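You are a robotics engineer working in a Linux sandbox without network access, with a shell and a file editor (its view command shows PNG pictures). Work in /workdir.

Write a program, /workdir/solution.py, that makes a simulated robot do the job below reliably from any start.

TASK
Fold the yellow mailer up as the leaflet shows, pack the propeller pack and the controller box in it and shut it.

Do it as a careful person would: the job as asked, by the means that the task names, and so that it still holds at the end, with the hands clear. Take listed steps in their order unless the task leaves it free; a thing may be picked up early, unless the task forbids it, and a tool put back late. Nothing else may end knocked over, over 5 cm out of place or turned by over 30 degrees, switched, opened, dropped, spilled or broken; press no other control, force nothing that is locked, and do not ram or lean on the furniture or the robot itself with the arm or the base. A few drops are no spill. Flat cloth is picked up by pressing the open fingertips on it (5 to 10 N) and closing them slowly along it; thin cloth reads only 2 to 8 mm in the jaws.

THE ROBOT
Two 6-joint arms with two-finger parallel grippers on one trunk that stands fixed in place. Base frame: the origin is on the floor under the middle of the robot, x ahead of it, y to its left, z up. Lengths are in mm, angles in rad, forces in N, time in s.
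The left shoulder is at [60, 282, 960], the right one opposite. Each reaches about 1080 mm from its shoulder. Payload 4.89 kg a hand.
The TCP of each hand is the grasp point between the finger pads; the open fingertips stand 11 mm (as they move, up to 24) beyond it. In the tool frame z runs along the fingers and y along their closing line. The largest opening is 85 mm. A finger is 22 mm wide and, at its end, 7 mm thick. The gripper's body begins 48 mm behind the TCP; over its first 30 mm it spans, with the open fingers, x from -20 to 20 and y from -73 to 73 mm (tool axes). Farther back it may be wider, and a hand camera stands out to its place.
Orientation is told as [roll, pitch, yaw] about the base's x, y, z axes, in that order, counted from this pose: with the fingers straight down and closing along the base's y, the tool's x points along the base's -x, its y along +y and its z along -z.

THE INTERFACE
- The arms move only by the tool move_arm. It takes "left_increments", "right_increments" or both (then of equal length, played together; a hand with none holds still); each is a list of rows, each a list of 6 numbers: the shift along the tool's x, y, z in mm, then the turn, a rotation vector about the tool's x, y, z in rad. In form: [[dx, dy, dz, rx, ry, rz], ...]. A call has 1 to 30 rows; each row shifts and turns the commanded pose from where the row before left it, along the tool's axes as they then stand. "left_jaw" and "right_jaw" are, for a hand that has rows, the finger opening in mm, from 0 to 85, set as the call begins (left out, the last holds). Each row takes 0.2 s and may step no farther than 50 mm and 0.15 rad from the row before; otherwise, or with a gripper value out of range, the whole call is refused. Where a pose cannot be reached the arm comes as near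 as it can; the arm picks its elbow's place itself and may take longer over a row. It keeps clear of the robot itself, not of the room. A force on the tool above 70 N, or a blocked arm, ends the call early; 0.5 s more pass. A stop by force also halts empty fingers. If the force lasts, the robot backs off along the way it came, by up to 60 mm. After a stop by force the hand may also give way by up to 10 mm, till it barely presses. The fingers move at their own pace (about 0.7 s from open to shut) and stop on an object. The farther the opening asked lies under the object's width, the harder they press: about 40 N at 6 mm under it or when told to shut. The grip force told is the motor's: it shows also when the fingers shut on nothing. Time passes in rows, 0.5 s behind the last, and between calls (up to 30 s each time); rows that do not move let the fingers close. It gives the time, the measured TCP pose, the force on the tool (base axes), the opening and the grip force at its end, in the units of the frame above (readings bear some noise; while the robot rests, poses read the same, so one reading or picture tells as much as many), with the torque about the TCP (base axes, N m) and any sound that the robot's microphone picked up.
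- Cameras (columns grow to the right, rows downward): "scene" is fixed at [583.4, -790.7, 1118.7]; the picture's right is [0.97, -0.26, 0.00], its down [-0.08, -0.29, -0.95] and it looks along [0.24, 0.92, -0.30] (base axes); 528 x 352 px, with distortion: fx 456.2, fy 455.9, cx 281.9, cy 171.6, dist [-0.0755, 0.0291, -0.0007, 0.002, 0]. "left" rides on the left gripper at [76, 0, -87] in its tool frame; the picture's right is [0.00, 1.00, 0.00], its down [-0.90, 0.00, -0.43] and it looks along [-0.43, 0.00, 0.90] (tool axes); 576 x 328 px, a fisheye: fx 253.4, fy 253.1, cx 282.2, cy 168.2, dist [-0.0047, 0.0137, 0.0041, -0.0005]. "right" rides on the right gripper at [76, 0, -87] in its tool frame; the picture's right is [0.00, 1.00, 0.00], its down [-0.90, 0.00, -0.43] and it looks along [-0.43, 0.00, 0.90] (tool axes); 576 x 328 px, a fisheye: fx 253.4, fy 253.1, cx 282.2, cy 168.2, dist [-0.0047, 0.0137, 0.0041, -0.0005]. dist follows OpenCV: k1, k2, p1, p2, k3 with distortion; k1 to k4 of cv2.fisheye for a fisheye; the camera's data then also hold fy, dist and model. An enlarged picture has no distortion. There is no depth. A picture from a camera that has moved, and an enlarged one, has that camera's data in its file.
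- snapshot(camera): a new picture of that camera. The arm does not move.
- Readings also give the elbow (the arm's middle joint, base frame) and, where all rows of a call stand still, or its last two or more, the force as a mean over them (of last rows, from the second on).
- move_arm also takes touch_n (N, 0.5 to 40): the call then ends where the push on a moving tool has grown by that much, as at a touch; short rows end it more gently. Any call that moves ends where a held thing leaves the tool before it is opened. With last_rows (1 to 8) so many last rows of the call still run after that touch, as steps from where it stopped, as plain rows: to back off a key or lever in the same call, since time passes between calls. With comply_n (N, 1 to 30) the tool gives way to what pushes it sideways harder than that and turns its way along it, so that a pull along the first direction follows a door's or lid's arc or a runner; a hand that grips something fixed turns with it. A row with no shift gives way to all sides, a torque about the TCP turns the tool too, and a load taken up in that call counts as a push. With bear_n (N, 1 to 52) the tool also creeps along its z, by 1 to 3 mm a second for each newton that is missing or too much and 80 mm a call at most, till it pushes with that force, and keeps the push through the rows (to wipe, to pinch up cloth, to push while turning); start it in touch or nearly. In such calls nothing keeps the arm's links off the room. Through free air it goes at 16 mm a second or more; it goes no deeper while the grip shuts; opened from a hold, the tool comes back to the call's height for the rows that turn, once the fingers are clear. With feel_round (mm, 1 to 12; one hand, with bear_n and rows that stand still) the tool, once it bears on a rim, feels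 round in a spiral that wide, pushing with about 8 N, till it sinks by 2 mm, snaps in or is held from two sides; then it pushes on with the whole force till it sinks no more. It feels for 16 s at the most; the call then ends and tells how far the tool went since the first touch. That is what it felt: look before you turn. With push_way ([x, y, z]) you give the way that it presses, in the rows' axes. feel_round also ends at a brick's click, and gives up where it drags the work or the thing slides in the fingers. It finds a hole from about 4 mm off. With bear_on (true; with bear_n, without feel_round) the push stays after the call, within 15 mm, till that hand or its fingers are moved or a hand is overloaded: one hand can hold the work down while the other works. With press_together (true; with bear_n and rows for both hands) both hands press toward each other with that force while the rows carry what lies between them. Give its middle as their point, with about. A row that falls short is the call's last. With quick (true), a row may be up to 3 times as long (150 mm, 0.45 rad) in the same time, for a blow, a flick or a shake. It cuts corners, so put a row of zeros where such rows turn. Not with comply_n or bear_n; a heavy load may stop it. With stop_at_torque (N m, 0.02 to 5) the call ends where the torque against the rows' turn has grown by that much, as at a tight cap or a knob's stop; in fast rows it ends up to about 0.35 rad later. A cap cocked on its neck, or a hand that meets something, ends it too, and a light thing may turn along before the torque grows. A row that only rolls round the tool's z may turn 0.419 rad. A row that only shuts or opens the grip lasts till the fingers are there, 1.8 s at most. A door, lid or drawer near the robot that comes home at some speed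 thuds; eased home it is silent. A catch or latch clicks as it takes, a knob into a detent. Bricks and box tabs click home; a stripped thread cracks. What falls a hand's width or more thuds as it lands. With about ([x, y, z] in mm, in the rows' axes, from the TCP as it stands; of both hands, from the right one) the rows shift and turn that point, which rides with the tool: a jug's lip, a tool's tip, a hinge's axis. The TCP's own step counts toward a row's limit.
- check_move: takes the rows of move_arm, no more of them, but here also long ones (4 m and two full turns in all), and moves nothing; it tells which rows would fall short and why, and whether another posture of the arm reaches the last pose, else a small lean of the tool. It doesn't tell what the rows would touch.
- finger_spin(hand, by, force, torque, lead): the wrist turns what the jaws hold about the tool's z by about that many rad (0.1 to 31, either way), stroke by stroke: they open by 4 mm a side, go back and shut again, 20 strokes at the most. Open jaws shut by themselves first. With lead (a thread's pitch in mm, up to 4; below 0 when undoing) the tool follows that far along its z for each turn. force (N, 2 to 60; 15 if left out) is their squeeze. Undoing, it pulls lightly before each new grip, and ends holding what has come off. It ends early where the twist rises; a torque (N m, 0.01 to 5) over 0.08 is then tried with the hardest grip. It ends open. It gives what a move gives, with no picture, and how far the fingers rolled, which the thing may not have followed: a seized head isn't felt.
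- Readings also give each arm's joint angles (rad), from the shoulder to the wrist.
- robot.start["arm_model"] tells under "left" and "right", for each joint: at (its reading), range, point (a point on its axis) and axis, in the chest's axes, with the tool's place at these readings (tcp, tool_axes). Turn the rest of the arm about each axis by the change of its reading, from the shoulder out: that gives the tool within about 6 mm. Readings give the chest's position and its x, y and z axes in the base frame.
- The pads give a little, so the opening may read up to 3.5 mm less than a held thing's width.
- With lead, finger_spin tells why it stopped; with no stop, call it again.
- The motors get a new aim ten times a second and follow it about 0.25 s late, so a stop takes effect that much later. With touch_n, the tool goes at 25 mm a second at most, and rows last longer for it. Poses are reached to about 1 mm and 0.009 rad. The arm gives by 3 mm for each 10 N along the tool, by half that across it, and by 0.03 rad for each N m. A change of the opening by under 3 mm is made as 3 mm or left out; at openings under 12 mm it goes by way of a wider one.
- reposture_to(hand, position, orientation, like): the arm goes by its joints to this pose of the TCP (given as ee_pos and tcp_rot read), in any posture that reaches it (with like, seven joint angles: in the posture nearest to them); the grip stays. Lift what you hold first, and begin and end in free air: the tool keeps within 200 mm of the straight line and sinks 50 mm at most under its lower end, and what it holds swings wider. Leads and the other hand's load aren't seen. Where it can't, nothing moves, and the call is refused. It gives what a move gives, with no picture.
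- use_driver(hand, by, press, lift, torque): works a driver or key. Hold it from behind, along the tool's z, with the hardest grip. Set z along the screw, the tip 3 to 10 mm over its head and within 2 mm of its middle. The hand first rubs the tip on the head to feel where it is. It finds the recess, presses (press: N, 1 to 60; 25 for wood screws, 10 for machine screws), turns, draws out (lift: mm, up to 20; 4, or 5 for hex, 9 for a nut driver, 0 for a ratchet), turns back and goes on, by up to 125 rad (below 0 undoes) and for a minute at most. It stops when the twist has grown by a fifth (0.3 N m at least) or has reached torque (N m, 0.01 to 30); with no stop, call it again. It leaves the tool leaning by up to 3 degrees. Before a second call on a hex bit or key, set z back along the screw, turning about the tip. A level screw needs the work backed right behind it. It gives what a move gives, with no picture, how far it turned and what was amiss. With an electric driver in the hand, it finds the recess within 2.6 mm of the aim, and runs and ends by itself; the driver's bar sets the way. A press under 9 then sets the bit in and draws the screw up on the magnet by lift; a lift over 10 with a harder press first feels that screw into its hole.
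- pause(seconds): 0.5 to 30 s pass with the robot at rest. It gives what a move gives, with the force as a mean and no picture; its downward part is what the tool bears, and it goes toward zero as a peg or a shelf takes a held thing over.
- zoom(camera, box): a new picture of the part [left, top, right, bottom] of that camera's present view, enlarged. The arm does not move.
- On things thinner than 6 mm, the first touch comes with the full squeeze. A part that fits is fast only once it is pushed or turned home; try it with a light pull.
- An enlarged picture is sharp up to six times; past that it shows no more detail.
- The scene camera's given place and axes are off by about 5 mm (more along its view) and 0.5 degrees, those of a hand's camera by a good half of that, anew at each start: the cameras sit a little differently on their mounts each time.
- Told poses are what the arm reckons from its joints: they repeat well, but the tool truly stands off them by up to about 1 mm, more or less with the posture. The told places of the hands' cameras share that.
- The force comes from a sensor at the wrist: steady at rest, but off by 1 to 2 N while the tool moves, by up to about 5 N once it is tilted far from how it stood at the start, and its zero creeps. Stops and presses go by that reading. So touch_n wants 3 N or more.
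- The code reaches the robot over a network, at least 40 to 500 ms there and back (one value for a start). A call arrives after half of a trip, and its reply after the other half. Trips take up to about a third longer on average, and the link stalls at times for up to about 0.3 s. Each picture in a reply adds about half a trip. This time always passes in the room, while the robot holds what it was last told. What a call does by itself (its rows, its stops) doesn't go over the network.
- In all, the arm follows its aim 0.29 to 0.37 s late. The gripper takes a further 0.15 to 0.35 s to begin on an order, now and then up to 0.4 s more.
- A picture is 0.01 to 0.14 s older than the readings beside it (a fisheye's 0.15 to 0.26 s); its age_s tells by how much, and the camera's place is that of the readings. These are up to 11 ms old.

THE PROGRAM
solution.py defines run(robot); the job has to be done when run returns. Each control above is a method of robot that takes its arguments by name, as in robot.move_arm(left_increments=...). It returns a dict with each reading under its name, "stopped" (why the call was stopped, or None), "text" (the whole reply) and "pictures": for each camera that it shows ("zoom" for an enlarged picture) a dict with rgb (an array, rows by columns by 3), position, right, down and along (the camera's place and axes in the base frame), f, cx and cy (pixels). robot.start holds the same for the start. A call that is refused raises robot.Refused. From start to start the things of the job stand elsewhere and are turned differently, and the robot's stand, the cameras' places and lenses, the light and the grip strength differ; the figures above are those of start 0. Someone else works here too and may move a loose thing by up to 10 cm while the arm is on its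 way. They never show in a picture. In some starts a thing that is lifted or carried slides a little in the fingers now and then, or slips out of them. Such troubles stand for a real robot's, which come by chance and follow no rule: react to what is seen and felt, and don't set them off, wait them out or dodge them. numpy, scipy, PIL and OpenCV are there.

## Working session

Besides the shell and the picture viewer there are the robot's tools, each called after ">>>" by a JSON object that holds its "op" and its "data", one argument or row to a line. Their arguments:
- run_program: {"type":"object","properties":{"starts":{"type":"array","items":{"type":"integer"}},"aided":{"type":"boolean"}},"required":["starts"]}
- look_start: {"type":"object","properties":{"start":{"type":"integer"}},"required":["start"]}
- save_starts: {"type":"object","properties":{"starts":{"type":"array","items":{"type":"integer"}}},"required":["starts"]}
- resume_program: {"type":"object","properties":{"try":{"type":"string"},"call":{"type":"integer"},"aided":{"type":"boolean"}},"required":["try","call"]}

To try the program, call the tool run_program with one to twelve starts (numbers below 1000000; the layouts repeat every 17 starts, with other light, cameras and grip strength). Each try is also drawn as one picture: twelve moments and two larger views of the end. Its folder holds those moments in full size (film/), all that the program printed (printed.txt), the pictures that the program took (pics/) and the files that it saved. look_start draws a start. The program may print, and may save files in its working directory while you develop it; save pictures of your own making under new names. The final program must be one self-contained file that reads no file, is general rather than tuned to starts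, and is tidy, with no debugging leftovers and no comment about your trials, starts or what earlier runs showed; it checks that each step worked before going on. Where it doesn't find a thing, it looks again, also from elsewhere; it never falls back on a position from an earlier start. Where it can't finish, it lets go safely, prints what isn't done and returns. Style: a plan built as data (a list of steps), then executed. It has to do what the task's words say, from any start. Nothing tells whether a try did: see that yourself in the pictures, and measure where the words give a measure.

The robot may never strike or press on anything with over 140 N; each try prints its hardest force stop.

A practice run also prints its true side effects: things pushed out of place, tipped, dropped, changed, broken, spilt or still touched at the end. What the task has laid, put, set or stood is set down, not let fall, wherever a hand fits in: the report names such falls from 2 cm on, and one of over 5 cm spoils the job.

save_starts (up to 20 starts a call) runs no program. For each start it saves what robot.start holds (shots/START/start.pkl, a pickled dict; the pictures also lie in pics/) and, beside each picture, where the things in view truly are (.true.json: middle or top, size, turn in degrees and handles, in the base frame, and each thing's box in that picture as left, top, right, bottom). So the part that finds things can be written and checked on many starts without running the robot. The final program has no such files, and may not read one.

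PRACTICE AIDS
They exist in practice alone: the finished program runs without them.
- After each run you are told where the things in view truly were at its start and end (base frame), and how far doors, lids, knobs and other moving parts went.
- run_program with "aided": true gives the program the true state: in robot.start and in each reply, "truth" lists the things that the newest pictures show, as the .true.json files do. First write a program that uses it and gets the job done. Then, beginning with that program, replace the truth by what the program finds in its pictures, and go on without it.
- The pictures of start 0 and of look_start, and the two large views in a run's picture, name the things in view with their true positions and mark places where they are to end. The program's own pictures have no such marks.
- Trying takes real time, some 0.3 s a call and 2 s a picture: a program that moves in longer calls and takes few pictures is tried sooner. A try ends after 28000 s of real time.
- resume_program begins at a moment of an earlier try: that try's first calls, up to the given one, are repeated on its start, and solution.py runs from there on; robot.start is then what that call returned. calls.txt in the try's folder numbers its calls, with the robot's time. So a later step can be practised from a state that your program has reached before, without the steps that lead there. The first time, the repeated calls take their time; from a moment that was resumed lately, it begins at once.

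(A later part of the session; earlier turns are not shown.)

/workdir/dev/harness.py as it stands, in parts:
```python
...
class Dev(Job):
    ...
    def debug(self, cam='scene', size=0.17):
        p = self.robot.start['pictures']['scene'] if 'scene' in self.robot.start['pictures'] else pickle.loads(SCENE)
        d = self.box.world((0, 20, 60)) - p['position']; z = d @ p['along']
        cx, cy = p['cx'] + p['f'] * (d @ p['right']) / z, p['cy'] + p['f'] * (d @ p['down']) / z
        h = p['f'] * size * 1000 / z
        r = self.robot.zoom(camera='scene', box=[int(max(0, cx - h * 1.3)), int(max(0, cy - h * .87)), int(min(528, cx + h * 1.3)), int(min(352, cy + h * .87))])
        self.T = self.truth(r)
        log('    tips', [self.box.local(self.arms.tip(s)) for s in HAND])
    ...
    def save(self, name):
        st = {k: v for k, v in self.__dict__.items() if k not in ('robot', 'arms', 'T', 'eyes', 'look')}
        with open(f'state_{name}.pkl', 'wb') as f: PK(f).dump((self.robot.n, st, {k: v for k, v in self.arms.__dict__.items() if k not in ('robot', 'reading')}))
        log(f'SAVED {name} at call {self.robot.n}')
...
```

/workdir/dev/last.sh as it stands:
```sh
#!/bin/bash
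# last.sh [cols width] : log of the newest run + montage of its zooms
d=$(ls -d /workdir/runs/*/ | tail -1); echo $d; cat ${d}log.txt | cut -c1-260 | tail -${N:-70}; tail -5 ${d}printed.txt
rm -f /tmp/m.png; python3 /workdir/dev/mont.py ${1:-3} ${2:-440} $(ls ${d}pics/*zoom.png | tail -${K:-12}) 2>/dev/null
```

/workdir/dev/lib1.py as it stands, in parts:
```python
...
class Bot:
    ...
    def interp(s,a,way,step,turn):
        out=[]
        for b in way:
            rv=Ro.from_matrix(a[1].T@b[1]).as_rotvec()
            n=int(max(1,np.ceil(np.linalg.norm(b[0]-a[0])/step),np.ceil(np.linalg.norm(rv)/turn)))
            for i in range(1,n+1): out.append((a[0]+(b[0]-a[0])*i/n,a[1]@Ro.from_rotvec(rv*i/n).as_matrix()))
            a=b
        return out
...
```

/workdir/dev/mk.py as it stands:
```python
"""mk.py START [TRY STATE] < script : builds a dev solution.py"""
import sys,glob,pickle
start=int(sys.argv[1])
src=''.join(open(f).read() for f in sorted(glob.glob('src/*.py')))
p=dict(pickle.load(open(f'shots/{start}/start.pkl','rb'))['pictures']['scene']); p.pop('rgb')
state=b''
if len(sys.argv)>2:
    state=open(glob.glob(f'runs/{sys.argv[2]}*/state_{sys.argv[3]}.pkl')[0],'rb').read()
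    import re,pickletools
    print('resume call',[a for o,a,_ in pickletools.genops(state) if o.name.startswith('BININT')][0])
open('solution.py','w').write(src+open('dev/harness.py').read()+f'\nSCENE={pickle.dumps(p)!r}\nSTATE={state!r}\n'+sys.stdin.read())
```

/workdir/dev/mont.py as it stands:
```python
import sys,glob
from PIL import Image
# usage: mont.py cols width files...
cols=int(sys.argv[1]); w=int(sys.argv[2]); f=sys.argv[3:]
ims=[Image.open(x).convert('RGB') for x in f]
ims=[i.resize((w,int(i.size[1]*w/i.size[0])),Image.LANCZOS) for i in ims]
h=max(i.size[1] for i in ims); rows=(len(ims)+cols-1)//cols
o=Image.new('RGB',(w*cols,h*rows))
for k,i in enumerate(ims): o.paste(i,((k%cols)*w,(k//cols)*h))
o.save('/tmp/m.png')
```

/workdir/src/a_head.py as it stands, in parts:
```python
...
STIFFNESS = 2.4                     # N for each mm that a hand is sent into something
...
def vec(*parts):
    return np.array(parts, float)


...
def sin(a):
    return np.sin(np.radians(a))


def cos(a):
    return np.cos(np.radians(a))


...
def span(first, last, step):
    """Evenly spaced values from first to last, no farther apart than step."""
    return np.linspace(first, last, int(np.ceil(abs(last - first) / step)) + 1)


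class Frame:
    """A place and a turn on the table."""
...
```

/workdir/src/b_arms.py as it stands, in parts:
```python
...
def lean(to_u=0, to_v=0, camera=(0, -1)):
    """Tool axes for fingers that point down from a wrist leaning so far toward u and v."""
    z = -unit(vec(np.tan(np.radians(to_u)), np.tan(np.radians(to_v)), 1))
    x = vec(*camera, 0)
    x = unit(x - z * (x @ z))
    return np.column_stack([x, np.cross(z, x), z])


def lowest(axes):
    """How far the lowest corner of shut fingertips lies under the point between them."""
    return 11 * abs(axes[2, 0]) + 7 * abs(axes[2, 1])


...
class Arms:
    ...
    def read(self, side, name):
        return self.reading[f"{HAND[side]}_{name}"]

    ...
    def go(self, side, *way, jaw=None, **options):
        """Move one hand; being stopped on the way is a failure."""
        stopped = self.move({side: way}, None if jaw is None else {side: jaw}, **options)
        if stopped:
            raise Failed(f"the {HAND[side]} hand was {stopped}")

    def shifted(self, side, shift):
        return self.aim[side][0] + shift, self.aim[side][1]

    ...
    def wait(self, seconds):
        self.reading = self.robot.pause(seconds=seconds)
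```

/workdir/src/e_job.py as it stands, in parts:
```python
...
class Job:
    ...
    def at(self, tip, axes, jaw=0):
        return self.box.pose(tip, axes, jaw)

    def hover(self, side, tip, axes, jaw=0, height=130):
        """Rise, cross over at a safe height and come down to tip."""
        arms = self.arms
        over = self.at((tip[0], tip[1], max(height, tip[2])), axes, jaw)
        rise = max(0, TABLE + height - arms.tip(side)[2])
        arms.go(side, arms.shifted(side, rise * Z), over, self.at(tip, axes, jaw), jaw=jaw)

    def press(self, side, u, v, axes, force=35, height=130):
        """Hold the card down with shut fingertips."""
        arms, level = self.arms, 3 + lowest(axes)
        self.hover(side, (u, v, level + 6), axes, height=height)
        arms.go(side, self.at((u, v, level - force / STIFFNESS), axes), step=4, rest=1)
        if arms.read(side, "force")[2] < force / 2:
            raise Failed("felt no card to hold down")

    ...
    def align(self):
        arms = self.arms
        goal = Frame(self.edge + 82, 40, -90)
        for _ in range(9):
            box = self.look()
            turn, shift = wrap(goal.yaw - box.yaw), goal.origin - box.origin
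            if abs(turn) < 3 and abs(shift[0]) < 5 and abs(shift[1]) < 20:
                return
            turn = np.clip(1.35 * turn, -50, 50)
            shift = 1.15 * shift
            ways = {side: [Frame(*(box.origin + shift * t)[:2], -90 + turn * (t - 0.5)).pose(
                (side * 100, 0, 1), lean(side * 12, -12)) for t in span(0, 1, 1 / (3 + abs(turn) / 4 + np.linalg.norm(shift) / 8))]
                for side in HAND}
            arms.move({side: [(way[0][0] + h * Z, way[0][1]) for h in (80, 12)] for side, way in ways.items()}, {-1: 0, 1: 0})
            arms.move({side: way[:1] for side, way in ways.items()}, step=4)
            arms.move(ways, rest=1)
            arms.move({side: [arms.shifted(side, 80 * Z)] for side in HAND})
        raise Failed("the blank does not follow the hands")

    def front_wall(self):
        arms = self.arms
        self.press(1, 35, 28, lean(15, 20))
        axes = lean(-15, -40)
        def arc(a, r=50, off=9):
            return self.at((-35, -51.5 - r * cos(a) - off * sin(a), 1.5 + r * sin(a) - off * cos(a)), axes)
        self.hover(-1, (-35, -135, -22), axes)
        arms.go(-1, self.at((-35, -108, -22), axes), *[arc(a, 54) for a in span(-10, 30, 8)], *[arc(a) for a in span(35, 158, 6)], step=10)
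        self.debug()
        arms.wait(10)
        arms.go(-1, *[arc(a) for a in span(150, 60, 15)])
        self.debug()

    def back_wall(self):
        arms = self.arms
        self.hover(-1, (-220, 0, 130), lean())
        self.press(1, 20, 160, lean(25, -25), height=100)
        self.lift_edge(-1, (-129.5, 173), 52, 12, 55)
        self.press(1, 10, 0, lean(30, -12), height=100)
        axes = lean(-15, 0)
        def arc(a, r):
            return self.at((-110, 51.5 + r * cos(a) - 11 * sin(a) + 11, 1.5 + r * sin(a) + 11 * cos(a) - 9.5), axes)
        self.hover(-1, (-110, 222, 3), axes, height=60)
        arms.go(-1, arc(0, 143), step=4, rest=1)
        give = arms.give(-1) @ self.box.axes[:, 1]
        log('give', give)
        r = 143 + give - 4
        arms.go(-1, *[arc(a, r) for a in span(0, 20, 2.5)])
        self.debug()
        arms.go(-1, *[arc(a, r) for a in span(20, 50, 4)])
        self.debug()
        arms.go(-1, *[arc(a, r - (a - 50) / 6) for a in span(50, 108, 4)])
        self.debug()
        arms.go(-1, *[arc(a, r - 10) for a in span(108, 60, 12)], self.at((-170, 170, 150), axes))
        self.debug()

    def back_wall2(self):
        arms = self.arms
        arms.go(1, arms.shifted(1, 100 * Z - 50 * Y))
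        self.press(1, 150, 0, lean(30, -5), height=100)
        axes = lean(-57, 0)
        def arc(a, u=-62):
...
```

View /tmp/m.png

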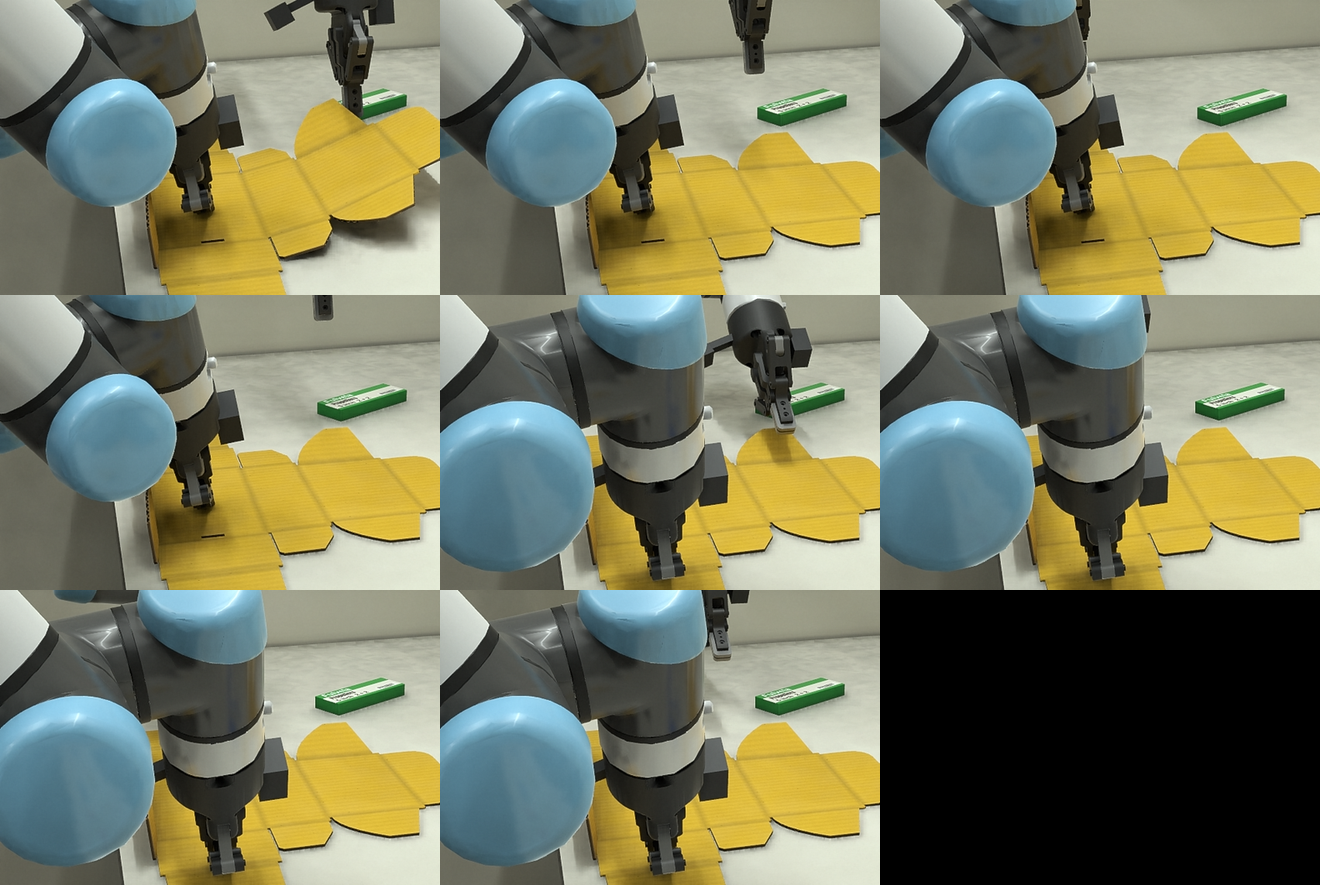

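```bash
cd /workdir; tail -22 runs/013_start0/log.txt | cut -c1-200; for r in 005 006 007 008 009; do echo == $r; cat runs/${r}_*/printed.txt 2>/dev/null | grep -v '^$' | cut -c1-170 | tail -14; done
```

```text
  #28 76.5 L FL [0.0, 8.3, 8.7] w0.0 FR [-2.0, -3.4, 17.8] w0.0
    TRUTH LLW=53 FW=85 ([686.0, 40.0, 752.0], -92.0, 0)
    tips [array([-113.7,  173.9,   42.6]), array([ 20.8, 160.6,   6.9])]
  #30 78.4 L FL [-1.2, 0.0, 0.0] w0.0 FR [-2.8, -4.6, 18.6] w0.0
    TRUTH LLW=25 FW=85 ([686.0, 40.0, 752.0], -92.0, 0)
    tips [array([-144.7,  173. ,   43. ]), array([ 20.8, 160.7,   6.9])]
  #32 82.1 R FL [-0.9, 0.0, -0.4] w0.0 FR [1.0, 0.2, -0.1] w0.0
  #33 84.6 R FL [-0.9, 0.0, -0.4] w0.0 FR [-4.0, -1.9, 21.6] w0.0
  #34 87.6 L FL [-0.1, -2.4, 0.4] w0.0 FR [-3.7, -1.9, 22.2] w0.0
  #35 89.5 L FL [-0.1, -1.4, -1.5] w0.0 FR [-4.3, -1.9, 22.1] w0.0
    TRUTH LLW=36 FW=85 RFE=-5 LFE=-5 ([686.0, 41.0, 751.0], -92.0, 0)
    tips [array([-111.1,  172.7,    6.6]), array([29.7,  0.4,  4.8])]
  #37 93.3 L FL [0.8, -2.3, -0.6] w0.0 FR [-3.8, -1.8, 21.6] w0.0
    TRUTH FW=85 RFE=-5 LLW=25 LFE=-5 ([686.0, 41.0, 751.0], -92.0, 0)
    tips [array([-111.1,  145.1,   80.4]), array([29.7,  0.5,  4.9])]
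  #39 97.2 L FL [0.1, -2.4, 0.2] w0.0 FR [-3.5, -2.1, 21.5] w0.0
    TRUTH FW=85 RFE=-5 LFE=-5 LLW=25 ([686.0, 41.0, 751.0], -92.0, 0)
    tips [array([-111.5,   72.4,  122.2]), array([29.7,  0.5,  4.9])]
  #41 100.0 L FL [-0.2, -2.7, -0.2] w0.0 FR [-3.2, -1.5, 21.4] w0.0
    TRUTH FW=85 LLW=25 RFE=-5 LFE=-5 ([686.0, 41.0, 751.0], -92.0, 0)
    tips [array([-111.3,  157.4,   63.2]), array([29.7,  0.5,  4.9])]
SAVED back1 at call 42
== 005
== 006
== 007
== 008
== 009
```

```bash
cd /workdir; head -30 runs/013_start0/log.txt | cut -c1-200; for r in 005 006 007 008 009; do echo == $r; wc -l runs/${r}_*/log.txt; done; grep -n "FW=" runs/00[6-9]*/log.txt | cut -c1-200 | head -50
```

```text
    TRUTH  ([730.0, -10.0, 752.0], -122.0, 0)
  #2 3.7 LR FL [-0.2, -1.1, 0.9] w0.0 FR [0.3, -0.2, 1.4] w0.0
  #3 5.4 LR FL [-2.2, -1.1, 9.0] w0.0 FR [-1.0, -0.6, 7.2] w0.0
  #4 11.7 LR FL [2.5, -0.7, 7.5] w0.0 FR [-0.7, -3.8, 7.7] w0.0
  #5 13.1 LR FL [0.3, -1.6, -0.3] w0.0 FR [0.3, 0.3, -0.4] w0.0
    TRUTH  ([684.0, 45.0, 752.0], -85.0, 0)
  #7 15.7 LR FL [-0.4, -1.2, -0.2] w0.0 FR [0.1, 0.4, 0.6] w0.0
  #8 17.4 LR FL [-1.7, -0.2, 8.3] w0.0 FR [-2.5, -2.7, 8.2] w0.0
  #9 20.1 LR FL [-3.9, 0.3, 9.0] w0.0 FR [3.6, -1.2, 6.3] w0.0
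  #10 21.5 LR FL [-0.6, -0.9, 0.0] w0.0 FR [0.4, 0.4, 0.1] w0.0
    TRUTH  ([683.0, 40.0, 752.0], -90.0, 0)
SAVED aligned at call 11
  #12 25.2 R FL [0.4, -0.2, -0.4] w0.0 FR [0.2, 0.6, -0.6] w0.0
  #13 27.6 R FL [0.3, -0.3, -0.4] w0.0 FR [-9.2, -2.2, 26.4] w0.0
  #14 31.0 L FL [0.1, -0.6, 0.4] w0.0 FR [-8.7, -1.6, 26.4] w0.0
  #15 38.0 L FL [-3.4, -2.5, 5.7] w0.0 FR [-1.2, -0.7, 24.6] w0.0
  #16 39.4 L FL [-4.7, -1.4, 8.3] w0.0 FR [-1.1, -0.6, 24.6] w0.0
    TRUTH FW=142 LFE=-15 RFE=-15 ([686.0, 41.0, 751.0], -92.0, 0)
    tips [array([-34.2, -10.3,  33.3]), array([34.7, 30.5,  5.9])]
  #18 50.8  FL [-3.5, -1.2, 7.7] w0.0 FR [-0.4, -0.7, 24.8] w0.0
  #19 53.6 L FL [-0.8, -1.1, 0.9] w0.0 FR [-1.1, -0.3, 25.4] w0.0
    TRUTH FW=85 LFE=-5 RFE=-5 ([686.0, 41.0, 751.0], -92.0, 0)
    tips [array([-34.6, -85.2,  41.2]), array([34.7, 30.7,  5.9])]
    TRUTH FW=85 LFE=-5 RFE=-5 ([686.0, 41.0, 751.0], -92.0, 0)
SAVED front at call 21
  #22 58.8 L FL [0.0, -0.6, -0.4] w0.0 FR [-1.1, -0.6, 25.4] w0.0
  #23 62.2 R FL [0.0, -0.7, -0.5] w0.0 FR [1.2, -0.2, 0.8] w0.0
  #24 64.7 R FL [0.0, -0.6, -0.4] w0.0 FR [-3.5, -2.3, 18.1] w0.0
  #25 67.7 L FL [-0.3, -0.2, -0.2] w0.0 FR [-3.3, -2.3, 18.6] w0.0
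  #26 69.6 L FL [-0.9, -0.6, 5.9] w0.0 FR [-2.8, -1.9, 17.6] w0.0
== 005
19 runs/005_start2/log.txt
== 006
22 runs/006_start2/log.txt
== 007
36 runs/007_start2/log.txt
== 008
36 runs/008_start2/log.txt
== 009
54 runs/009_start2/log.txt
```

```bash
cd /workdir; cat runs/007_start2/log.txt | cut -c1-170 | tail -30; echo; cat runs/009_start2/log.txt | cut -c1-170 | tail -44
```

```text
edge at [ -29.5 -127.6   23.7]
 t 30.2 []
    right err [ 0.4 -5.7  0.1] pos [ 764.5 -177.   773.8] F [-2.1, -15.5, 1.9] [-2.02, -14.76, 2.09] w 0.0
5 t 32.4 []
    right err [ 0.3 -5.7 -1.1] pos [ 764.5 -176.8  777.7] F [-0.7, -15.9, -0.3] [-0.87, -15.84, -0.39] w 0.0
   TRUTH [('front wall', 3.9)] [([800.0, -53.0, 751.0], -2.0, 0)]
10 t 35.1 []
    right err [ 0.7 -5.5 -0.8] pos [ 764.9 -175.9  783.2] F [-0.9, -15.5, 0.7] [-0.73, -15.21, 0.11] w 0.0
   TRUTH [('front wall', 8.8)] [([800.0, -53.0, 751.0], -2.0, 0)]
15 t 37.9 []
    right err [ 0.6 -5.8 -1.1] pos [ 764.8 -175.1  787.9] F [-0.5, -16.0, 0.1] [-0.57, -15.8, 0.0] w 0.0
   TRUTH [('front wall', 12.9)] [([800.0, -53.0, 751.0], -2.0, 0)]
20 t 40.6 []
    right err [ 0.4 -6.2 -0.7] pos [ 764.7 -173.9  793.2] F [-1.7, -16.0, 0.7] [-1.74, -16.13, 0.71] w 0.0
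   TRUTH [('front wall', 17.9)] [([800.0, -53.0, 751.0], -2.0, 0)]
25 t 43.4 []
    right err [ 0.2 -5.6  0.8] pos [ 764.6 -171.4  799.5] F [-2.0, -15.5, 3.2] [-1.19, -15.84, 2.96] w 0.0
   TRUTH [('front wall', 24.1)] [([800.0, -53.0, 751.0], -2.0, 0)]
30 t 46.1 []
    right err [ 0.5 -5.3  1.8] pos [ 765.  -168.7  805. ] F [-2.9, -16.5, 5.0] [-2.17, -16.35, 4.48] w 0.0
   TRUTH [('front wall', 29.7)] [([800.0, -53.0, 751.0], -2.0, 0)]
37 t 49.1 []
    right err [ 0.6 -5.2  2.5] pos [ 765.2 -164.6  811.8] F [-0.7, -14.3, 6.1] [-0.67, -14.59, 6.01] w 0.0
   TRUTH [('front wall', 37.2)] [([800.0, -53.0, 751.0], -2.0, 0)]
45 t 52.2 []
    right err [ 0.6 -4.6  3.4] pos [ 765.4 -158.6  818.9] F [-2.8, -14.1, 10.0] [-1.3, -14.04, 9.06] w 0.0
   TRUTH [('front wall', 45.6)] [([800.0, -53.0, 751.0], -2.0, 0)]
back t 54.5 []
    right err [-0.2  0.2 -0.9] pos [ 763.2 -189.5  828.1] F [-0.3, 0.2, -0.4] [-0.44, -0.25, -0.02] w 0.0
   TRUTH [('front wall', 20.1)] [([800.0, -53.0, 751.0], -2.0, 0)]

    right err [ 0.5 -0.6  1.4] pos [834.1 -89.8 812.9] F [1.4, -5.8, 0.6] None w 0.0
   TRUTH [('front wall', 129.1)] [([802.0, -55.0, 751.0], -1.0, 0)]
back t 136.7 []
    right err [0.  0.4 0.6] pos [ 830.5 -166.   790.7] F [1.3, -3.4, 1.0] None w 0.0
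   TRUTH [('front wall', 76.5)] [([802.0, -55.0, 751.0], -1.0, 0)]
135 t 141.6 []
    right err [ 0.4 -0.3  0.7] pos [834.  -89.5 812.2] F [1.2, -5.6, 1.0] None w 0.0
back t 144.5 []
    right err [ 0.5 -0.1  0.3] pos [ 831.  -166.5  790.4] F [1.8, -2.7, 0.1] None w 0.0
   TRUTH [('front wall', 76.6)] [([802.0, -55.0, 751.0], -1.0, 0)]
135 t 149.4 []
    right err [-0.1 -0.2  0.5] pos [833.5 -89.4 812. ] F [2.7, -6.0, 1.7] None w 0.0
back t 152.2 []
    right err [-0.1 -0.   0.3] pos [ 830.4 -166.4  790.4] F [0.7, -2.5, 0.6] None w 0.0
   TRUTH [('front wall', 76.8)] [([802.0, -55.0, 751.0], -1.0, 0)]
135 t 157.2 []
    right err [ 0.1 -0.7  0.5] pos [833.7 -89.9 812. ] F [2.2, -5.1, 0.7] None w 0.0
back t 160.0 []
    right err [0.4 0.1 0.1] pos [ 830.9 -166.3  790.2] F [0.3, -2.7, 0.2] None w 0.0
   TRUTH [('front wall', 76.8)] [([802.0, -56.0, 751.0], -1.0, 0)]
135 t 164.9 []
    right err [ 0.4 -0.8  0.4] pos [834.  -90.  811.9] F [0.1, -4.9, 1.6] None w 0.0
back t 167.8 []
    right err [0.  0.4 0.1] pos [ 830.5 -166.   790.2] F [2.4, -2.3, -0.3] None w 0.0
   TRUTH [('front wall', 76.8)] [([802.0, -56.0, 751.0], -1.0, 0)]
 t 170.8 []
    right err [-0.4  0.4  0. ] pos [ 826.  -267.6  969.7] F [0.8, -2.7, -0.4] None w 0.0
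 t 172.8 []
    left err [ -1.4  -5.  -21.1] pos [769.9 -18.4 907.4] F [-0.7, 0.8, -0.1] None w 0.0
 t 174.8 []
    left err [ -1.8  -4.4 -22.4] pos [799.4 -27.4 877.6] F [-0.6, 0.4, -0.5] None w 85.3
 t 176.6 []
    left err [ -2.   -4.8 -16.9] pos [799.2 -27.8 763.1] F [-1.6, 4.2, 10.3] None w 86.0
 t 178.1 ['stopped in row 3 (left hand): the force on the tool changed by as much as was asked; the commanded pose now li']
    left err [-2.  -4.9 13.4] pos [799.2 -27.9 763.4] F [-2.1, 1.3, 2.8] None w 85.7
 t 179.8 []
    left err [-0.4  0.   3.8] pos [798.8 -27.9 763.2] F [-1.0, 3.2, 10.2] [-0.82, 3.39, 9.88] w 86.0
   TRUTH [('front wall', 76.8)] [([802.0, -56.0, 751.0], -1.0, 0)]
drag t 184.0 []
    left err [ 0.6 -0.5  3.8] pos [739.8 -28.4 763.2] F [2.8, 1.0, 6.7] None w 86.0
   TRUTH [('front wall', 76.5)] [([752.0, -57.0, 751.0], -2.0, 0)]
turn t 187.8 []
    left err [-1.4 -1.3  3.7] pos [737.8 -29.2 763.1] F [-2.9, -0.7, 8.9] None w 86.0
   TRUTH [('front wall', 76.4)] [([752.0, -56.0, 751.0], -2.0, 0)]
```

```bash
cd /workdir; python3 - <<'E'
import re
s=open('src/e_job.py').read()
s=s[:s.index('    def back_wall(self):')]
s=s.replace('goal = Frame(self.edge + 82, 40, -90)','goal = Frame(self.edge + 70, 40, -90)')
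s=s.replace('''    def press(self, side, u, v, axes, force=35, height=130):
        """Hold the card down with shut fingertips."""
        arms, level = self.arms, 3 + lowest(axes)
        self.hover(side, (u, v, level + 6), axes, height=height)
        arms.go(side, self.at((u, v, level - force / STIFFNESS), axes), step=4, rest=1)
        if arms.read(side, "force")[2] < force / 2:''','''    def press(self, side, u, v, axes, force=35, height=130, jaw=0):
        """Hold the card down with the fingertips."""
        arms, level = self.arms, 3 + lowest(axes)
        self.hover(side, (u, v, level + 6), axes, jaw, height)
        arms.go(side, self.at((u, v, level - force / STIFFNESS), axes, jaw), step=4, rest=1)
        if arms.read(side, "force")[2] < force / 3:''')
s+='''    def back_wall(self):
        arms = self.arms
        axes = lean(15, -10)
        self.hover(1, (30, -102, 12), axes, height=90)
        arms.go(1, self.at((30, -102, -8), axes), step=4, rest=1)
        self.debug()
        def arc(a):
            r = np.interp(a, (80, 112), (190, 50))
            axes = lean(np.interp(a, (45, 100), (-50, -25)), np.interp(a, (30, 90, 120, 150), (0, 30, 30, 15)), camera=(1, 0))
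            u = np.interp(a, (80, 112), (-48, -20))
            return self.at((u, 51.5 + r * cos(a), 1.5 + r * sin(a)), axes)
        place, axes = arc(6)
        arms.go(-1, (place + self.box.axes @ vec(-70, 0, 120), axes), (place + self.box.axes @ vec(-70, 0, 10), axes), arc(6), jaw=0)
        self.debug()
        self.press(1, 0, -25, lean(0, -50), jaw=85, height=40)
        self.debug()
        arms.go(-1, *[arc(a) for a in span(6, 50, 6)])
        self.debug()
        arms.go(-1, *[arc(a) for a in span(50, 80, 6)], *[arc(a) for a in span(80, 95, 3)])
        self.debug()
        arms.go(-1, *[arc(a) for a in span(95, 130, 3)])
        self.debug()
        arms.go(-1, *[arc(a) for a in span(130, 140, 3)])
        self.debug()
        arms.wait(10)
        arms.go(-1, *[arc(a) for a in span(140, 112, 7)], self.at((-40, 130, 70), lean(-25, 30, camera=(1, 0))), self.at((-150, 150, 100), lean(-25, 30, camera=(1, 0))))
        self.debug()
'''
open('src/e_job.py','w').write(s)
E
python3 dev/mk.py 0 <<'E'
def script(j):
    j.edge=600; j.look=j.true_box
    j.align(); j.save('aligned')
    j.back_wall(); j.save('back')
E
```

```text
(no output)
```

>>> {"op": "run_program", "data": {
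  "starts": [0],
  "aided": true
}}

```text
start 0: the program ran to its end; ended at 69 s after 30 calls; force stops 0; side effects: mailer is still touched; picture: runs/015_start0/film.png
truly, at the start (base frame, mm): yellow mailer middle [730.0, -10.0, 752.0], turned -122.0 degrees; propeller pack middle [948.0, 307.0, 758.0], turned 28.0 degrees; yellow mailer inside top [733.0, -12.0, 753.0], turned -122.0 degrees; controller box middle [778.0, -283.0, 759.0], turned 90.0 degrees; yellow mailer right inner wall middle [629.0, -170.0, 752.0], turned to -0.0 degrees (shut 90.0, open 0.0); yellow mailer right wall top middle [647.0, -141.0, 752.0], turned to -0.0 degrees (shut 90.0, open 0.0); yellow mailer right front ear middle [603.0, -57.0, 752.0], turned to -0.0 degrees (shut 90.0, open 0.0); yellow mailer right outer wall middle [666.0, -111.0, 752.0], turned to 0.0 degrees (shut 90.0, open 0.0); yellow mailer left front ear middle [718.0, 125.0, 752.0], turned to -0.0 degrees (shut 90.0, open 0.0); yellow mailer right back ear middle [741.0, -144.0, 752.0], turned to -0.0 degrees (shut 90.0, open 0.0); yellow mailer front wall middle [660.0, 34.0, 752.0], turned to -0.0 degrees (shut 90.0, open 0.0); yellow mailer left wall top middle [812.0, 121.0, 752.0], turned to -0.0 degrees (shut 90.0, open 0.0); yellow mailer left inner wall middle [830.0, 150.0, 752.0], turned to -0.0 degrees (shut 90.0, open 0.0); yellow mailer left outer wall middle [794.0, 92.0, 752.0], turned to 0.0 degrees (shut 90.0, open 0.0); yellow mailer right lid wing middle [815.0, -182.0, 752.0], turned to -0.0 degrees (shut 90.0, open 0.0)
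truly, at the end (base frame, mm): yellow mailer middle [668.0, 39.0, 751.0], turned -92.0 degrees; propeller pack middle [948.0, 307.0, 758.0], turned 28.0 degrees; yellow mailer inside top [672.0, 39.0, 753.0], turned -92.0 degrees; controller box middle [778.0, -283.0, 759.0], turned 90.0 degrees; yellow mailer front wall middle [585.0, 41.0, 752.0], turned to 1.3 degrees (shut 90.0, open 0.0); yellow mailer back wall middle [724.0, 37.0, 783.0], turned to 81.6 degrees (shut 90.0, open 0.0); yellow mailer left lid wing middle [739.0, 137.0, 863.0], turned to 0.3 degrees (shut 90.0, open 0.0); yellow mailer right front ear middle [583.0, -66.0, 752.0], turned to 0.1 degrees (shut 90.0, open 0.0); yellow mailer left front ear middle [590.0, 149.0, 752.0], turned to 0.0 degrees (shut 90.0, open 0.0); yellow mailer right outer wall middle [665.0, -81.0, 752.0], turned to 0.0 degrees (shut 90.0, open 0.0); yellow mailer left outer wall middle [671.0, 159.0, 752.0], turned to 0.0 degrees (shut 90.0, open 0.0); yellow mailer lid middle [736.0, 37.0, 863.0], turned to -0.4 degrees (shut 90.0, open 0.0); yellow mailer right back ear middle [721.0, -70.0, 781.0], turned to -1.2 degrees (shut 90.0, open 0.0); yellow mailer left back ear middle [727.0, 145.0, 781.0], turned to -1.2 degrees (shut 90.0, open 0.0); yellow mailer right wall top middle [664.0, -116.0, 752.0], turned to 0.0 degrees (shut 90.0, open 0.0); yellow mailer left wall top middle [672.0, 194.0, 752.0], turned to 0.0 degrees (shut 90.0, open 0.0)
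truly, parts that move: yellow mailer right inner wall turns from 90 (shut) to 0 (open) degrees: -0 at the start, -0 to -0 on the way, 0 at the end; yellow mailer right wall top turns from 90 (shut) to 0 (open) degrees: -0 at the start, -0 to -0 on the way, 0 at the end; yellow mailer right front ear turns from 90 (shut) to 0 (open) degrees: -0 at the start, -0 to 0.1 on the way, 0.1 at the end; yellow mailer right outer wall turns from 90 (shut) to 0 (open) degrees: 0 at the start, 0 to 0.6 on the way, 0 at the end; yellow mailer left front ear turns from 90 (shut) to 0 (open) degrees: -0 at the start, -0 to -0 on the way, 0 at the end; yellow mailer right back ear turns from 90 (shut) to 0 (open) degrees: -0 at the start, -10.9 to -0 on the way, -1.2 at the end; yellow mailer front wall turns from 90 (shut) to 0 (open) degrees: -0 at the start, -2.7 to 4.3 on the way, 1.3 at the end; yellow mailer left wall top turns from 90 (shut) to 0 (open) degrees: -0 at the start, -0 to -0 on the way, 0 at the end
```

```bash
cd /workdir; dev/last.sh 3 440
```

```text
/workdir/runs/015_start0/
    TRUTH  ([730.0, -10.0, 752.0], -122.0, 0)
  #2 3.7 LR FL [-0.2, -1.1, 0.6] w0.0 FR [-0.1, 0.1, 0.9] w0.0
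  #3 5.4 LR FL [-1.7, -1.0, 7.4] w0.0 FR [-1.5, -0.7, 8.6] w0.0
  #4 12.0 LR FL [3.7, -1.9, 7.7] w0.0 FR [0.4, -3.5, 8.7] w0.0
  #5 13.5 LR FL [-0.3, -0.4, 0.3] w0.0 FR [0.9, 0.9, 0.2] w0.0
    TRUTH  ([673.0, 45.0, 752.0], -85.0, 0)
  #7 16.1 LR FL [0.4, -0.9, 0.9] w0.0 FR [0.1, -0.2, 0.5] w0.0
  #8 17.8 LR FL [-1.4, -1.0, 8.5] w0.0 FR [-0.8, -1.0, 9.5] w0.0
  #9 20.6 LR FL [-3.0, 2.1, 9.1] w0.0 FR [4.2, 1.0, 7.8] w0.0
  #10 22.0 LR FL [-0.1, -1.6, 0.1] w0.0 FR [-0.3, 0.1, -0.4] w0.0
    TRUTH  ([670.0, 39.0, 752.0], -91.0, 0)
SAVED aligned at call 11
  #12 24.8 R FL [-0.3, -1.6, 0.0] w0.0 FR [-0.3, -0.2, 0.7] w0.0
  #13 27.1 R FL [-0.5, -1.6, 0.2] w0.0 FR [0.6, -0.1, 3.9] w0.0
    TRUTH FW=-3 ([664.0, 39.0, 780.0], -91.0, 22)
    tips [array([-100. ,    3.1,   81.1]), array([  29.4, -101.7,   -6.7])]
  #15 32.3 L FL [-0.4, -2.4, 0.4] w0.0 FR [0.8, 0.9, 3.8] w0.0
    TRUTH FW=-3 ([664.0, 39.0, 780.0], -91.0, 22)
    tips [array([-47.2, 239.6,  21.4]), array([  29.4, -102. ,   -6.7])]
  #17 35.7 R FL [0.0, -2.3, -0.6] w0.0 FR [-0.4, -2.8, 6.4] w85.2
  #18 38.2 R FL [0.1, -0.6, -0.7] w0.0 FR [0.0, -4.3, 29.6] w85.7
    TRUTH FW=1 TF=1 LID=8 BW=11 ([668.0, 39.0, 751.0], -92.0, 0)
    tips [array([-47.7, 239.4,  22.1]), array([ -0.1, -23.9,  10.9])]
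  #20 42.5 L FL [1.3, -2.3, 1.1] w0.0 FR [0.0, -4.4, 29.8] w85.7
    TRUTH FW=1 TF=3 BW=49 LID=10 ([668.0, 39.0, 751.0], -92.0, 0)
    tips [array([-47.8, 173.4, 147.5]), array([ -0.1, -23.9,  10.9])]
  #22 46.5 L FL [0.9, -1.7, 0.3] w0.0 FR [0.4, -3.4, 29.7] w85.7
    TRUTH FW=1 LID=8 TF=1 BW=95 ([668.0, 39.0, 751.0], -92.0, 0)
    tips [array([-34.3,  39.9, 125.2]), array([ -0.2, -23.9,  10.9])]
  #24 50.9 L FL [4.1, -3.3, 2.0] w0.0 FR [0.6, -3.9, 29.7] w85.7
    TRUTH BW=135 FW=1 LBE=-1 RBE=-1 TF=1 ([668.0, 39.0, 751.0], -92.0, 0)
    tips [array([-20. ,  20.3,  40.5]), array([ -0.2, -23.9,  10.9])]
  #26 53.6 L FL [8.2, -3.0, 7.9] w0.0 FR [-0.1, -3.7, 29.4] w85.7
    TRUTH BW=140 FW=1 LID=-8 LBE=-10 RBE=-10 TF=1 ([668.0, 39.0, 751.0], -92.0, 0)
    tips [array([-20.1,  16.6,  37.6]), array([ -0.2, -24. ,  11. ])]
  #28 65.1  FL [7.0, -2.3, 7.9] w0.0 FR [-0.7, -3.6, 29.1] w85.7
  #29 68.3 L FL [-0.5, -1.4, 0.4] w0.0 FR [-0.7, -4.7, 30.1] w85.7
    TRUTH FW=1 BW=82 RBE=-1 LBE=-1 ([668.0, 39.0, 751.0], -92.0, 0)
    tips [array([-150. ,  149.5,  100. ]), array([ -0.4, -24.2,  10.9])]
SAVED back at call 30
```

View /tmp/m.png

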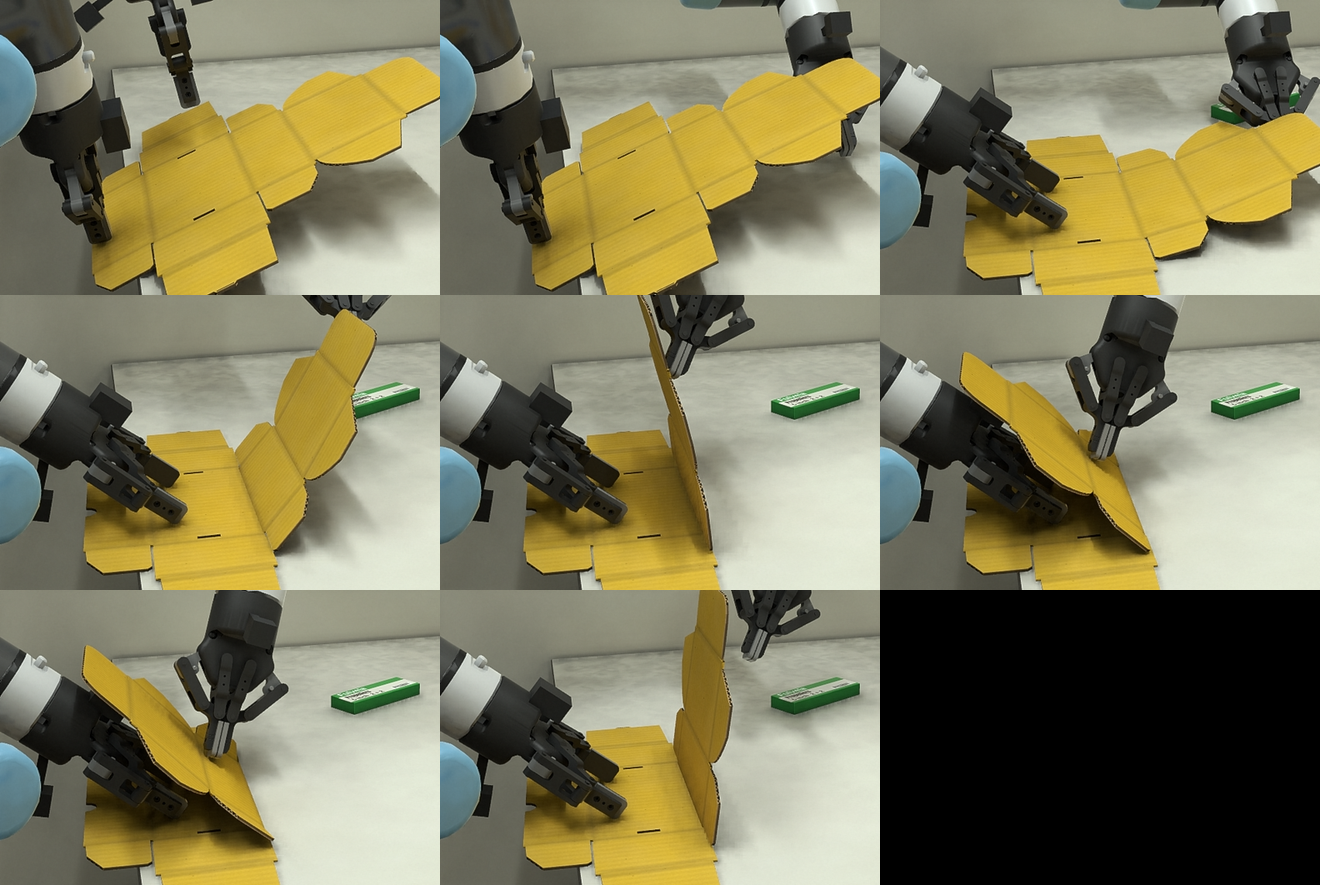

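```bash
cd /workdir
python3 - <<'E'
s=open('src/e_job.py').read()
a=s.index('    def front_wall(self):'); b=s.index('    def back_wall(self):')
s=s[:a]+s[b:]
s=s.replace('''        self.debug()
        def arc(a):''','''        def arc(a):''').replace('''arc(6), jaw=0)
        self.debug()''','''arc(6), jaw=0)''')
a=s.index('        self.debug()\n        arms.go(-1, *[arc(a) for a in span(6, 50, 6)])')
s=s[:a]+'''        arms.go(-1, *[arc(a) for a in span(6, 80, 7)], *[arc(a) for a in span(84, 150, 4)])
        self.debug()
        arms.wait(10)
        axes = arc(120)[1]
        arms.go(-1, *[arc(a) for a in span(150, 112, 7)], self.at((-40, 130, 70), axes), self.at((-170, 150, 130), axes))
        self.debug()

    def front_wall(self):
        arms = self.arms
        self.hover(-1, (-230, -40, 140), lean(-20, -20), height=140)
        arms.go(1, arms.shifted(1, 40 * Z))
        self.press(1, 30, 22, lean(15, -8), height=60)
        axes = lean(-20, -40)
        def arc(a, r=50, off=9):
            return self.at((-45, -51.5 - r * cos(a) - off * sin(a), 1.5 + r * sin(a) - off * cos(a)), axes)
        self.hover(-1, (-45, -135, -22), axes, height=60)
        arms.go(-1, self.at((-45, -108, -22), axes), *[arc(a, 54) for a in span(-10, 30, 8)], *[arc(a) for a in span(35, 160, 6)], step=10)
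        self.debug()
        arms.wait(10)
        arms.go(-1, *[arc(a) for a in span(150, 70, 15)], self.at((-45, -110, 110), axes))
        self.debug()

    def hold(self, side):
        self.press(side, side * 22, -6, lean(side * 20, -3, camera=(side, 0)), height=100)

    def ear(self, side, end, peak=168):
        arms = self.arms
        def arc(a, r=31, off=11, z=22):
            axes = lean(side * 48, -end * np.interp(a, (60, 150), (0, 26)), camera=(side, 0))
            return self.at((side * (85 + r * cos(a) + off * sin(a)), end * (53 - r * sin(a) + off * cos(a)), z), axes)
        place, axes = arc(-25)
        out = side * self.box.axes[:, 0]
        arms.go(side, (place + 55 * out + 90 * Z, axes), (place + 45 * out + 20 * Z, axes), jaw=0)
        arms.go(side, *[arc(a) for a in span(-25, peak, 9)], rest=1)
        self.debug()
        arms.wait(3)
        arms.go(side, *[arc(a) for a in span(peak, 60, 15)], (arc(60)[0] + 50 * out + 90 * Z, arc(60)[1]))
        self.debug()
'''
open('src/e_job.py','w').write(s)
E
python3 dev/mk.py 0 015 aligned <<'E'
def script(j):
    j.back_wall(); j.save('back')
    j.front_wall(); j.save('front')
    j.hover(-1, (-230, -40, 140), lean(-20, -20), height=140)
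    j.hold(1)
    j.ear(-1, 1)
    j.ear(-1, -1); j.save('ears1')
E
```

```text
resume call 11
```

>>> {"op": "resume_program", "data": {
  "try": "015_start0",
  "call": 11,
  "aided": true
}}

```text
start 0: the program ran to its end; ended at 99 s after 26 calls; force stops 1, the hardest at 98 N; side effects: mailer is still touched; mailer left dust is still touched; mailer lid is still touched; picture: runs/016_start0/film.png
truly, at the start (base frame, mm): yellow mailer middle [730.0, -10.0, 752.0], turned -122.0 degrees; propeller pack middle [948.0, 307.0, 758.0], turned 28.0 degrees; yellow mailer inside top [733.0, -12.0, 753.0], turned -122.0 degrees; controller box middle [778.0, -283.0, 759.0], turned 90.0 degrees; yellow mailer right inner wall middle [629.0, -170.0, 752.0], turned to -0.0 degrees (shut 90.0, open 0.0); yellow mailer right wall top middle [647.0, -141.0, 752.0], turned to -0.0 degrees (shut 90.0, open 0.0); yellow mailer right front ear middle [603.0, -57.0, 752.0], turned to -0.0 degrees (shut 90.0, open 0.0); yellow mailer right outer wall middle [666.0, -111.0, 752.0], turned to 0.0 degrees (shut 90.0, open 0.0); yellow mailer left front ear middle [718.0, 125.0, 752.0], turned to -0.0 degrees (shut 90.0, open 0.0); yellow mailer right back ear middle [741.0, -144.0, 752.0], turned to -0.0 degrees (shut 90.0, open 0.0); yellow mailer front wall middle [660.0, 34.0, 752.0], turned to -0.0 degrees (shut 90.0, open 0.0); yellow mailer left wall top middle [812.0, 121.0, 752.0], turned to -0.0 degrees (shut 90.0, open 0.0); yellow mailer left inner wall middle [830.0, 150.0, 752.0], turned to -0.0 degrees (shut 90.0, open 0.0); yellow mailer left outer wall middle [794.0, 92.0, 752.0], turned to 0.0 degrees (shut 90.0, open 0.0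); yellow mailer right lid wing middle [815.0, -182.0, 752.0], turned to -0.0 degrees (shut 90.0, open 0.0)
truly, at the end (base frame, mm): yellow mailer middle [665.0, 36.0, 751.0], turned -85.0 degrees; propeller pack middle [948.0, 307.0, 758.0], turned 28.0 degrees; yellow mailer inside top [669.0, 36.0, 753.0], turned -85.0 degrees; controller box middle [778.0, -283.0, 759.0], turned 90.0 degrees; yellow mailer back wall middle [716.0, 40.0, 783.0], turned to 89.5 degrees (shut 90.0, open 0.0); yellow mailer front wall middle [582.0, 29.0, 752.0], turned to 1.2 degrees (shut 90.0, open 0.0); yellow mailer right outer wall middle [675.0, -84.0, 752.0], turned to 0.0 degrees (shut 90.0, open 0.0); yellow mailer right back ear middle [730.0, -66.0, 782.0], turned to -13.4 degrees (shut 90.0, open 0.0); yellow mailer lid middle [720.0, 41.0, 864.0], turned to -3.8 degrees (shut 90.0, open 0.0); yellow mailer right front ear middle [592.0, -78.0, 752.0], turned to 0.1 degrees (shut 90.0, open 0.0); yellow mailer right lid wing middle [729.0, -59.0, 864.0], turned to -0.0 degrees (shut 90.0, open 0.0); yellow mailer left outer wall middle [654.0, 156.0, 752.0], turned to 0.0 degrees (shut 90.0, open 0.0); yellow mailer right wall top middle [678.0, -118.0, 752.0], turned to 0.0 degrees (shut 90.0, open 0.0); yellow mailer left wall top middle [652.0, 190.0, 752.0], turned to 0.0 degrees (shut 90.0, open 0.0); yellow mailer left front ear middle [574.0, 136.0, 752.0], turned to 0.0 degrees (shut 90.0, open 0.0); yellow mailer right inner wall middle [680.0, -152.0, 752.0], turned to 0.0 degrees (shut 90.0, open 0.0)
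truly, parts that move: yellow mailer right inner wall turns from 90 (shut) to 0 (open) degrees: -0 at the start, -0 to -0 on the way, 0 at the end; yellow mailer right wall top turns from 90 (shut) to 0 (open) degrees: -0 at the start, -0 to -0 on the way, 0 at the end; yellow mailer right front ear turns from 90 (shut) to 0 (open) degrees: -0 at the start, -0 to 0.1 on the way, 0.1 at the end; yellow mailer right outer wall turns from 90 (shut) to 0 (open) degrees: 0 at the start, 0 to 0.5 on the way, 0 at the end; yellow mailer left front ear turns from 90 (shut) to 0 (open) degrees: -0 at the start, -0 to -0 on the way, 0 at the end; yellow mailer right back ear turns from 90 (shut) to 0 (open) degrees: -0 at the start, -27.9 to -0 on the way, -13.4 at the end; yellow mailer front wall turns from 90 (shut) to 0 (open) degrees: -0 at the start, -2.8 to 4.4 on the way, 1.2 at the end; yellow mailer left wall top turns from 90 (shut) to 0 (open) degrees: -0 at the start, -0 to -0 on the way, 0 at the end
```

```bash
cd /workdir; dev/last.sh 3 440
```

```text
/workdir/runs/016_start0/
  #12 24.8 R FL [-0.3, -1.5, -0.7] w0.0 FR [0.1, 0.0, 0.5] w0.0
  #13 27.1 R FL [-0.5, -1.6, -0.4] w0.0 FR [0.8, 0.1, 3.7] w0.0
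  #14 31.8 L FL [-0.5, -3.3, 0.3] w0.0 FR [0.9, 0.7, 3.2] w0.0
  #15 34.7 R FL [0.0, -3.1, -0.6] w0.0 FR [1.1, -0.9, 6.4] w85.7
  #16 37.2 R FL [-0.5, -1.2, -0.8] w0.0 FR [0.2, -4.3, 29.2] w85.7
  #17 44.3 L FL [11.9, -3.0, 15.7] w0.0 FR [0.1, -3.5, 28.8] w85.7
    TRUTH BW=145 FW=1 LID=-16 LBE=-23 RBE=-23 TF=1 ([668.0, 39.0, 751.0], -92.0, 0)
    tips [array([-19.6,  13. ,  34.9]), array([  0. , -24.2,  11.1])]
  #19 55.7  FL [8.3, -3.2, 13.5] w0.0 FR [-0.4, -3.5, 28.9] w85.7
  #20 59.2 L FL [-0.2, -0.7, -0.7] w0.0 FR [0.0, -2.7, 29.1] w85.7 left hand out of reach, approached as far as the arm can: row 12 (row 12: joint 3 at its end (1 is at the shoulder); short by 5.0 mm and 0.052 rad)
    TRUTH LID=-7 FW=1 BW=89 LBE=-13 TF=1 RBE=-13 ([668.0, 39.0, 751.0], -92.0, 0)
    tips [array([-27.8,  64.2,  57.1]), array([ -0.2, -24.4,  11. ])]
SAVED back at call 21
  #22 61.0 L FL [0.7, -1.6, -0.6] w0.0 FR [-0.1, -3.5, 29.5] w85.7 left hand out of reach, approached as far as the arm can: row 1 (row 1: joint 3 at its end (1 is at the shoulder); short by 10.0 mm and 0.0 rad)
  #23 62.3 R FL [0.6, -1.8, -0.7] w0.0 FR [0.2, -0.7, 0.9] w85.2
  #24 65.2 R FL [0.7, -0.7, -1.2] w0.0 FR [0.5, 0.5, 0.7] w0.0
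  #25 67.6 R FL [1.3, -1.0, -1.4] w0.0 FR [-6.8, -2.9, 23.8] w0.0
  #26 69.0 L FL [3.8, 1.2, 0.5] w0.0 FR [-7.2, -2.0, 23.7] w0.0 left hand out of reach, approached as far as the arm can: row 2 (row 2: joint 3 at its end (1 is at the shoulder); short by 20.0 mm and 0.035 rad)
  #27 71.5 L FL [0.1, -0.7, -0.6] w0.0 FR [-4.9, -2.3, 23.6] w0.0 left hand out of reach, approached as far as the arm can: row 7 (row 7: joint 3 at its end (1 is at the shoulder); short by 9.0 mm and 0.0 rad)
  #28 73.7 L FL [0.3, -0.9, 0.0] w0.0 FR [-4.5, -0.2, 23.3] w0.0
    TRUTH BW=85 LID=-5 RBE=-13 LBE=-13 FW=1 TF=1 ([663.0, 36.0, 751.0], -85.0, 0)
    tips [array([-40.4,  71.4,  44.6]), array([29.1, 22.4,  4. ])]
  #30 85.1  FL [0.4, -1.0, -0.3] w0.0 FR [-3.9, -0.3, 23.2] w0.0
  #31 86.6 L FL [-0.1, -1.0, -1.0] w0.0 FR [-4.0, -0.6, 23.7] w0.0 left hand out of reach, approached as far as the arm can: row 2 (row 2: joint 3 at its end (1 is at the shoulder); short by 14.0 mm and 0.0 rad)
    TRUTH BW=85 LID=-5 RBE=-13 LBE=-13 FW=1 TF=1 ([663.0, 36.0, 751.0], -85.0, 0)
    tips [array([-40.1,  76.9,  49.6]), array([29.1, 22.6,  4. ])]
SAVED front at call 32
  #33 88.4 L FL [0.4, -1.4, -1.3] w0.0 FR [-4.1, 0.1, 23.3] w0.0 left hand out of reach, approached as far as the arm can: row 1 (row 1: joint 3 at its end (1 is at the shoulder); short by 28.0 mm and 0.0 rad)
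  #34 93.0 R FL [0.0, -0.9, -1.7] w0.0 FR [0.9, 1.0, 0.4] w0.0
  #35 95.5 R FL [0.1, -1.0, -1.6] w0.0 FR [-6.6, -2.4, 27.5] w0.0
  #36 98.1 L FL [-0.6, -1.7, 6.8] w0.0 FR [-2.1, -0.5, 5.3] w0.0 stops so far: 1, the hardest at 98 N stopped in row 9 (left hand): the force on the tool passed its limit at 98 N (the readings are from after the stop); the commanded pose is now the mea
FAILED the left hand was stopped in row 9 (left hand): the force on the tool passed its limit at 98 N (the readings are from after the stop); the commanded pose is now the measured one
    TRUTH BW=90 LBE=-13 FW=1 RBE=-13 LID=-4 LLW=2 ([665.0, 36.0, 751.0], -85.0, 0)
    tips [array([-67.2,  92.8,   5.3]), array([21.5, -3.2,  6.8])]
```

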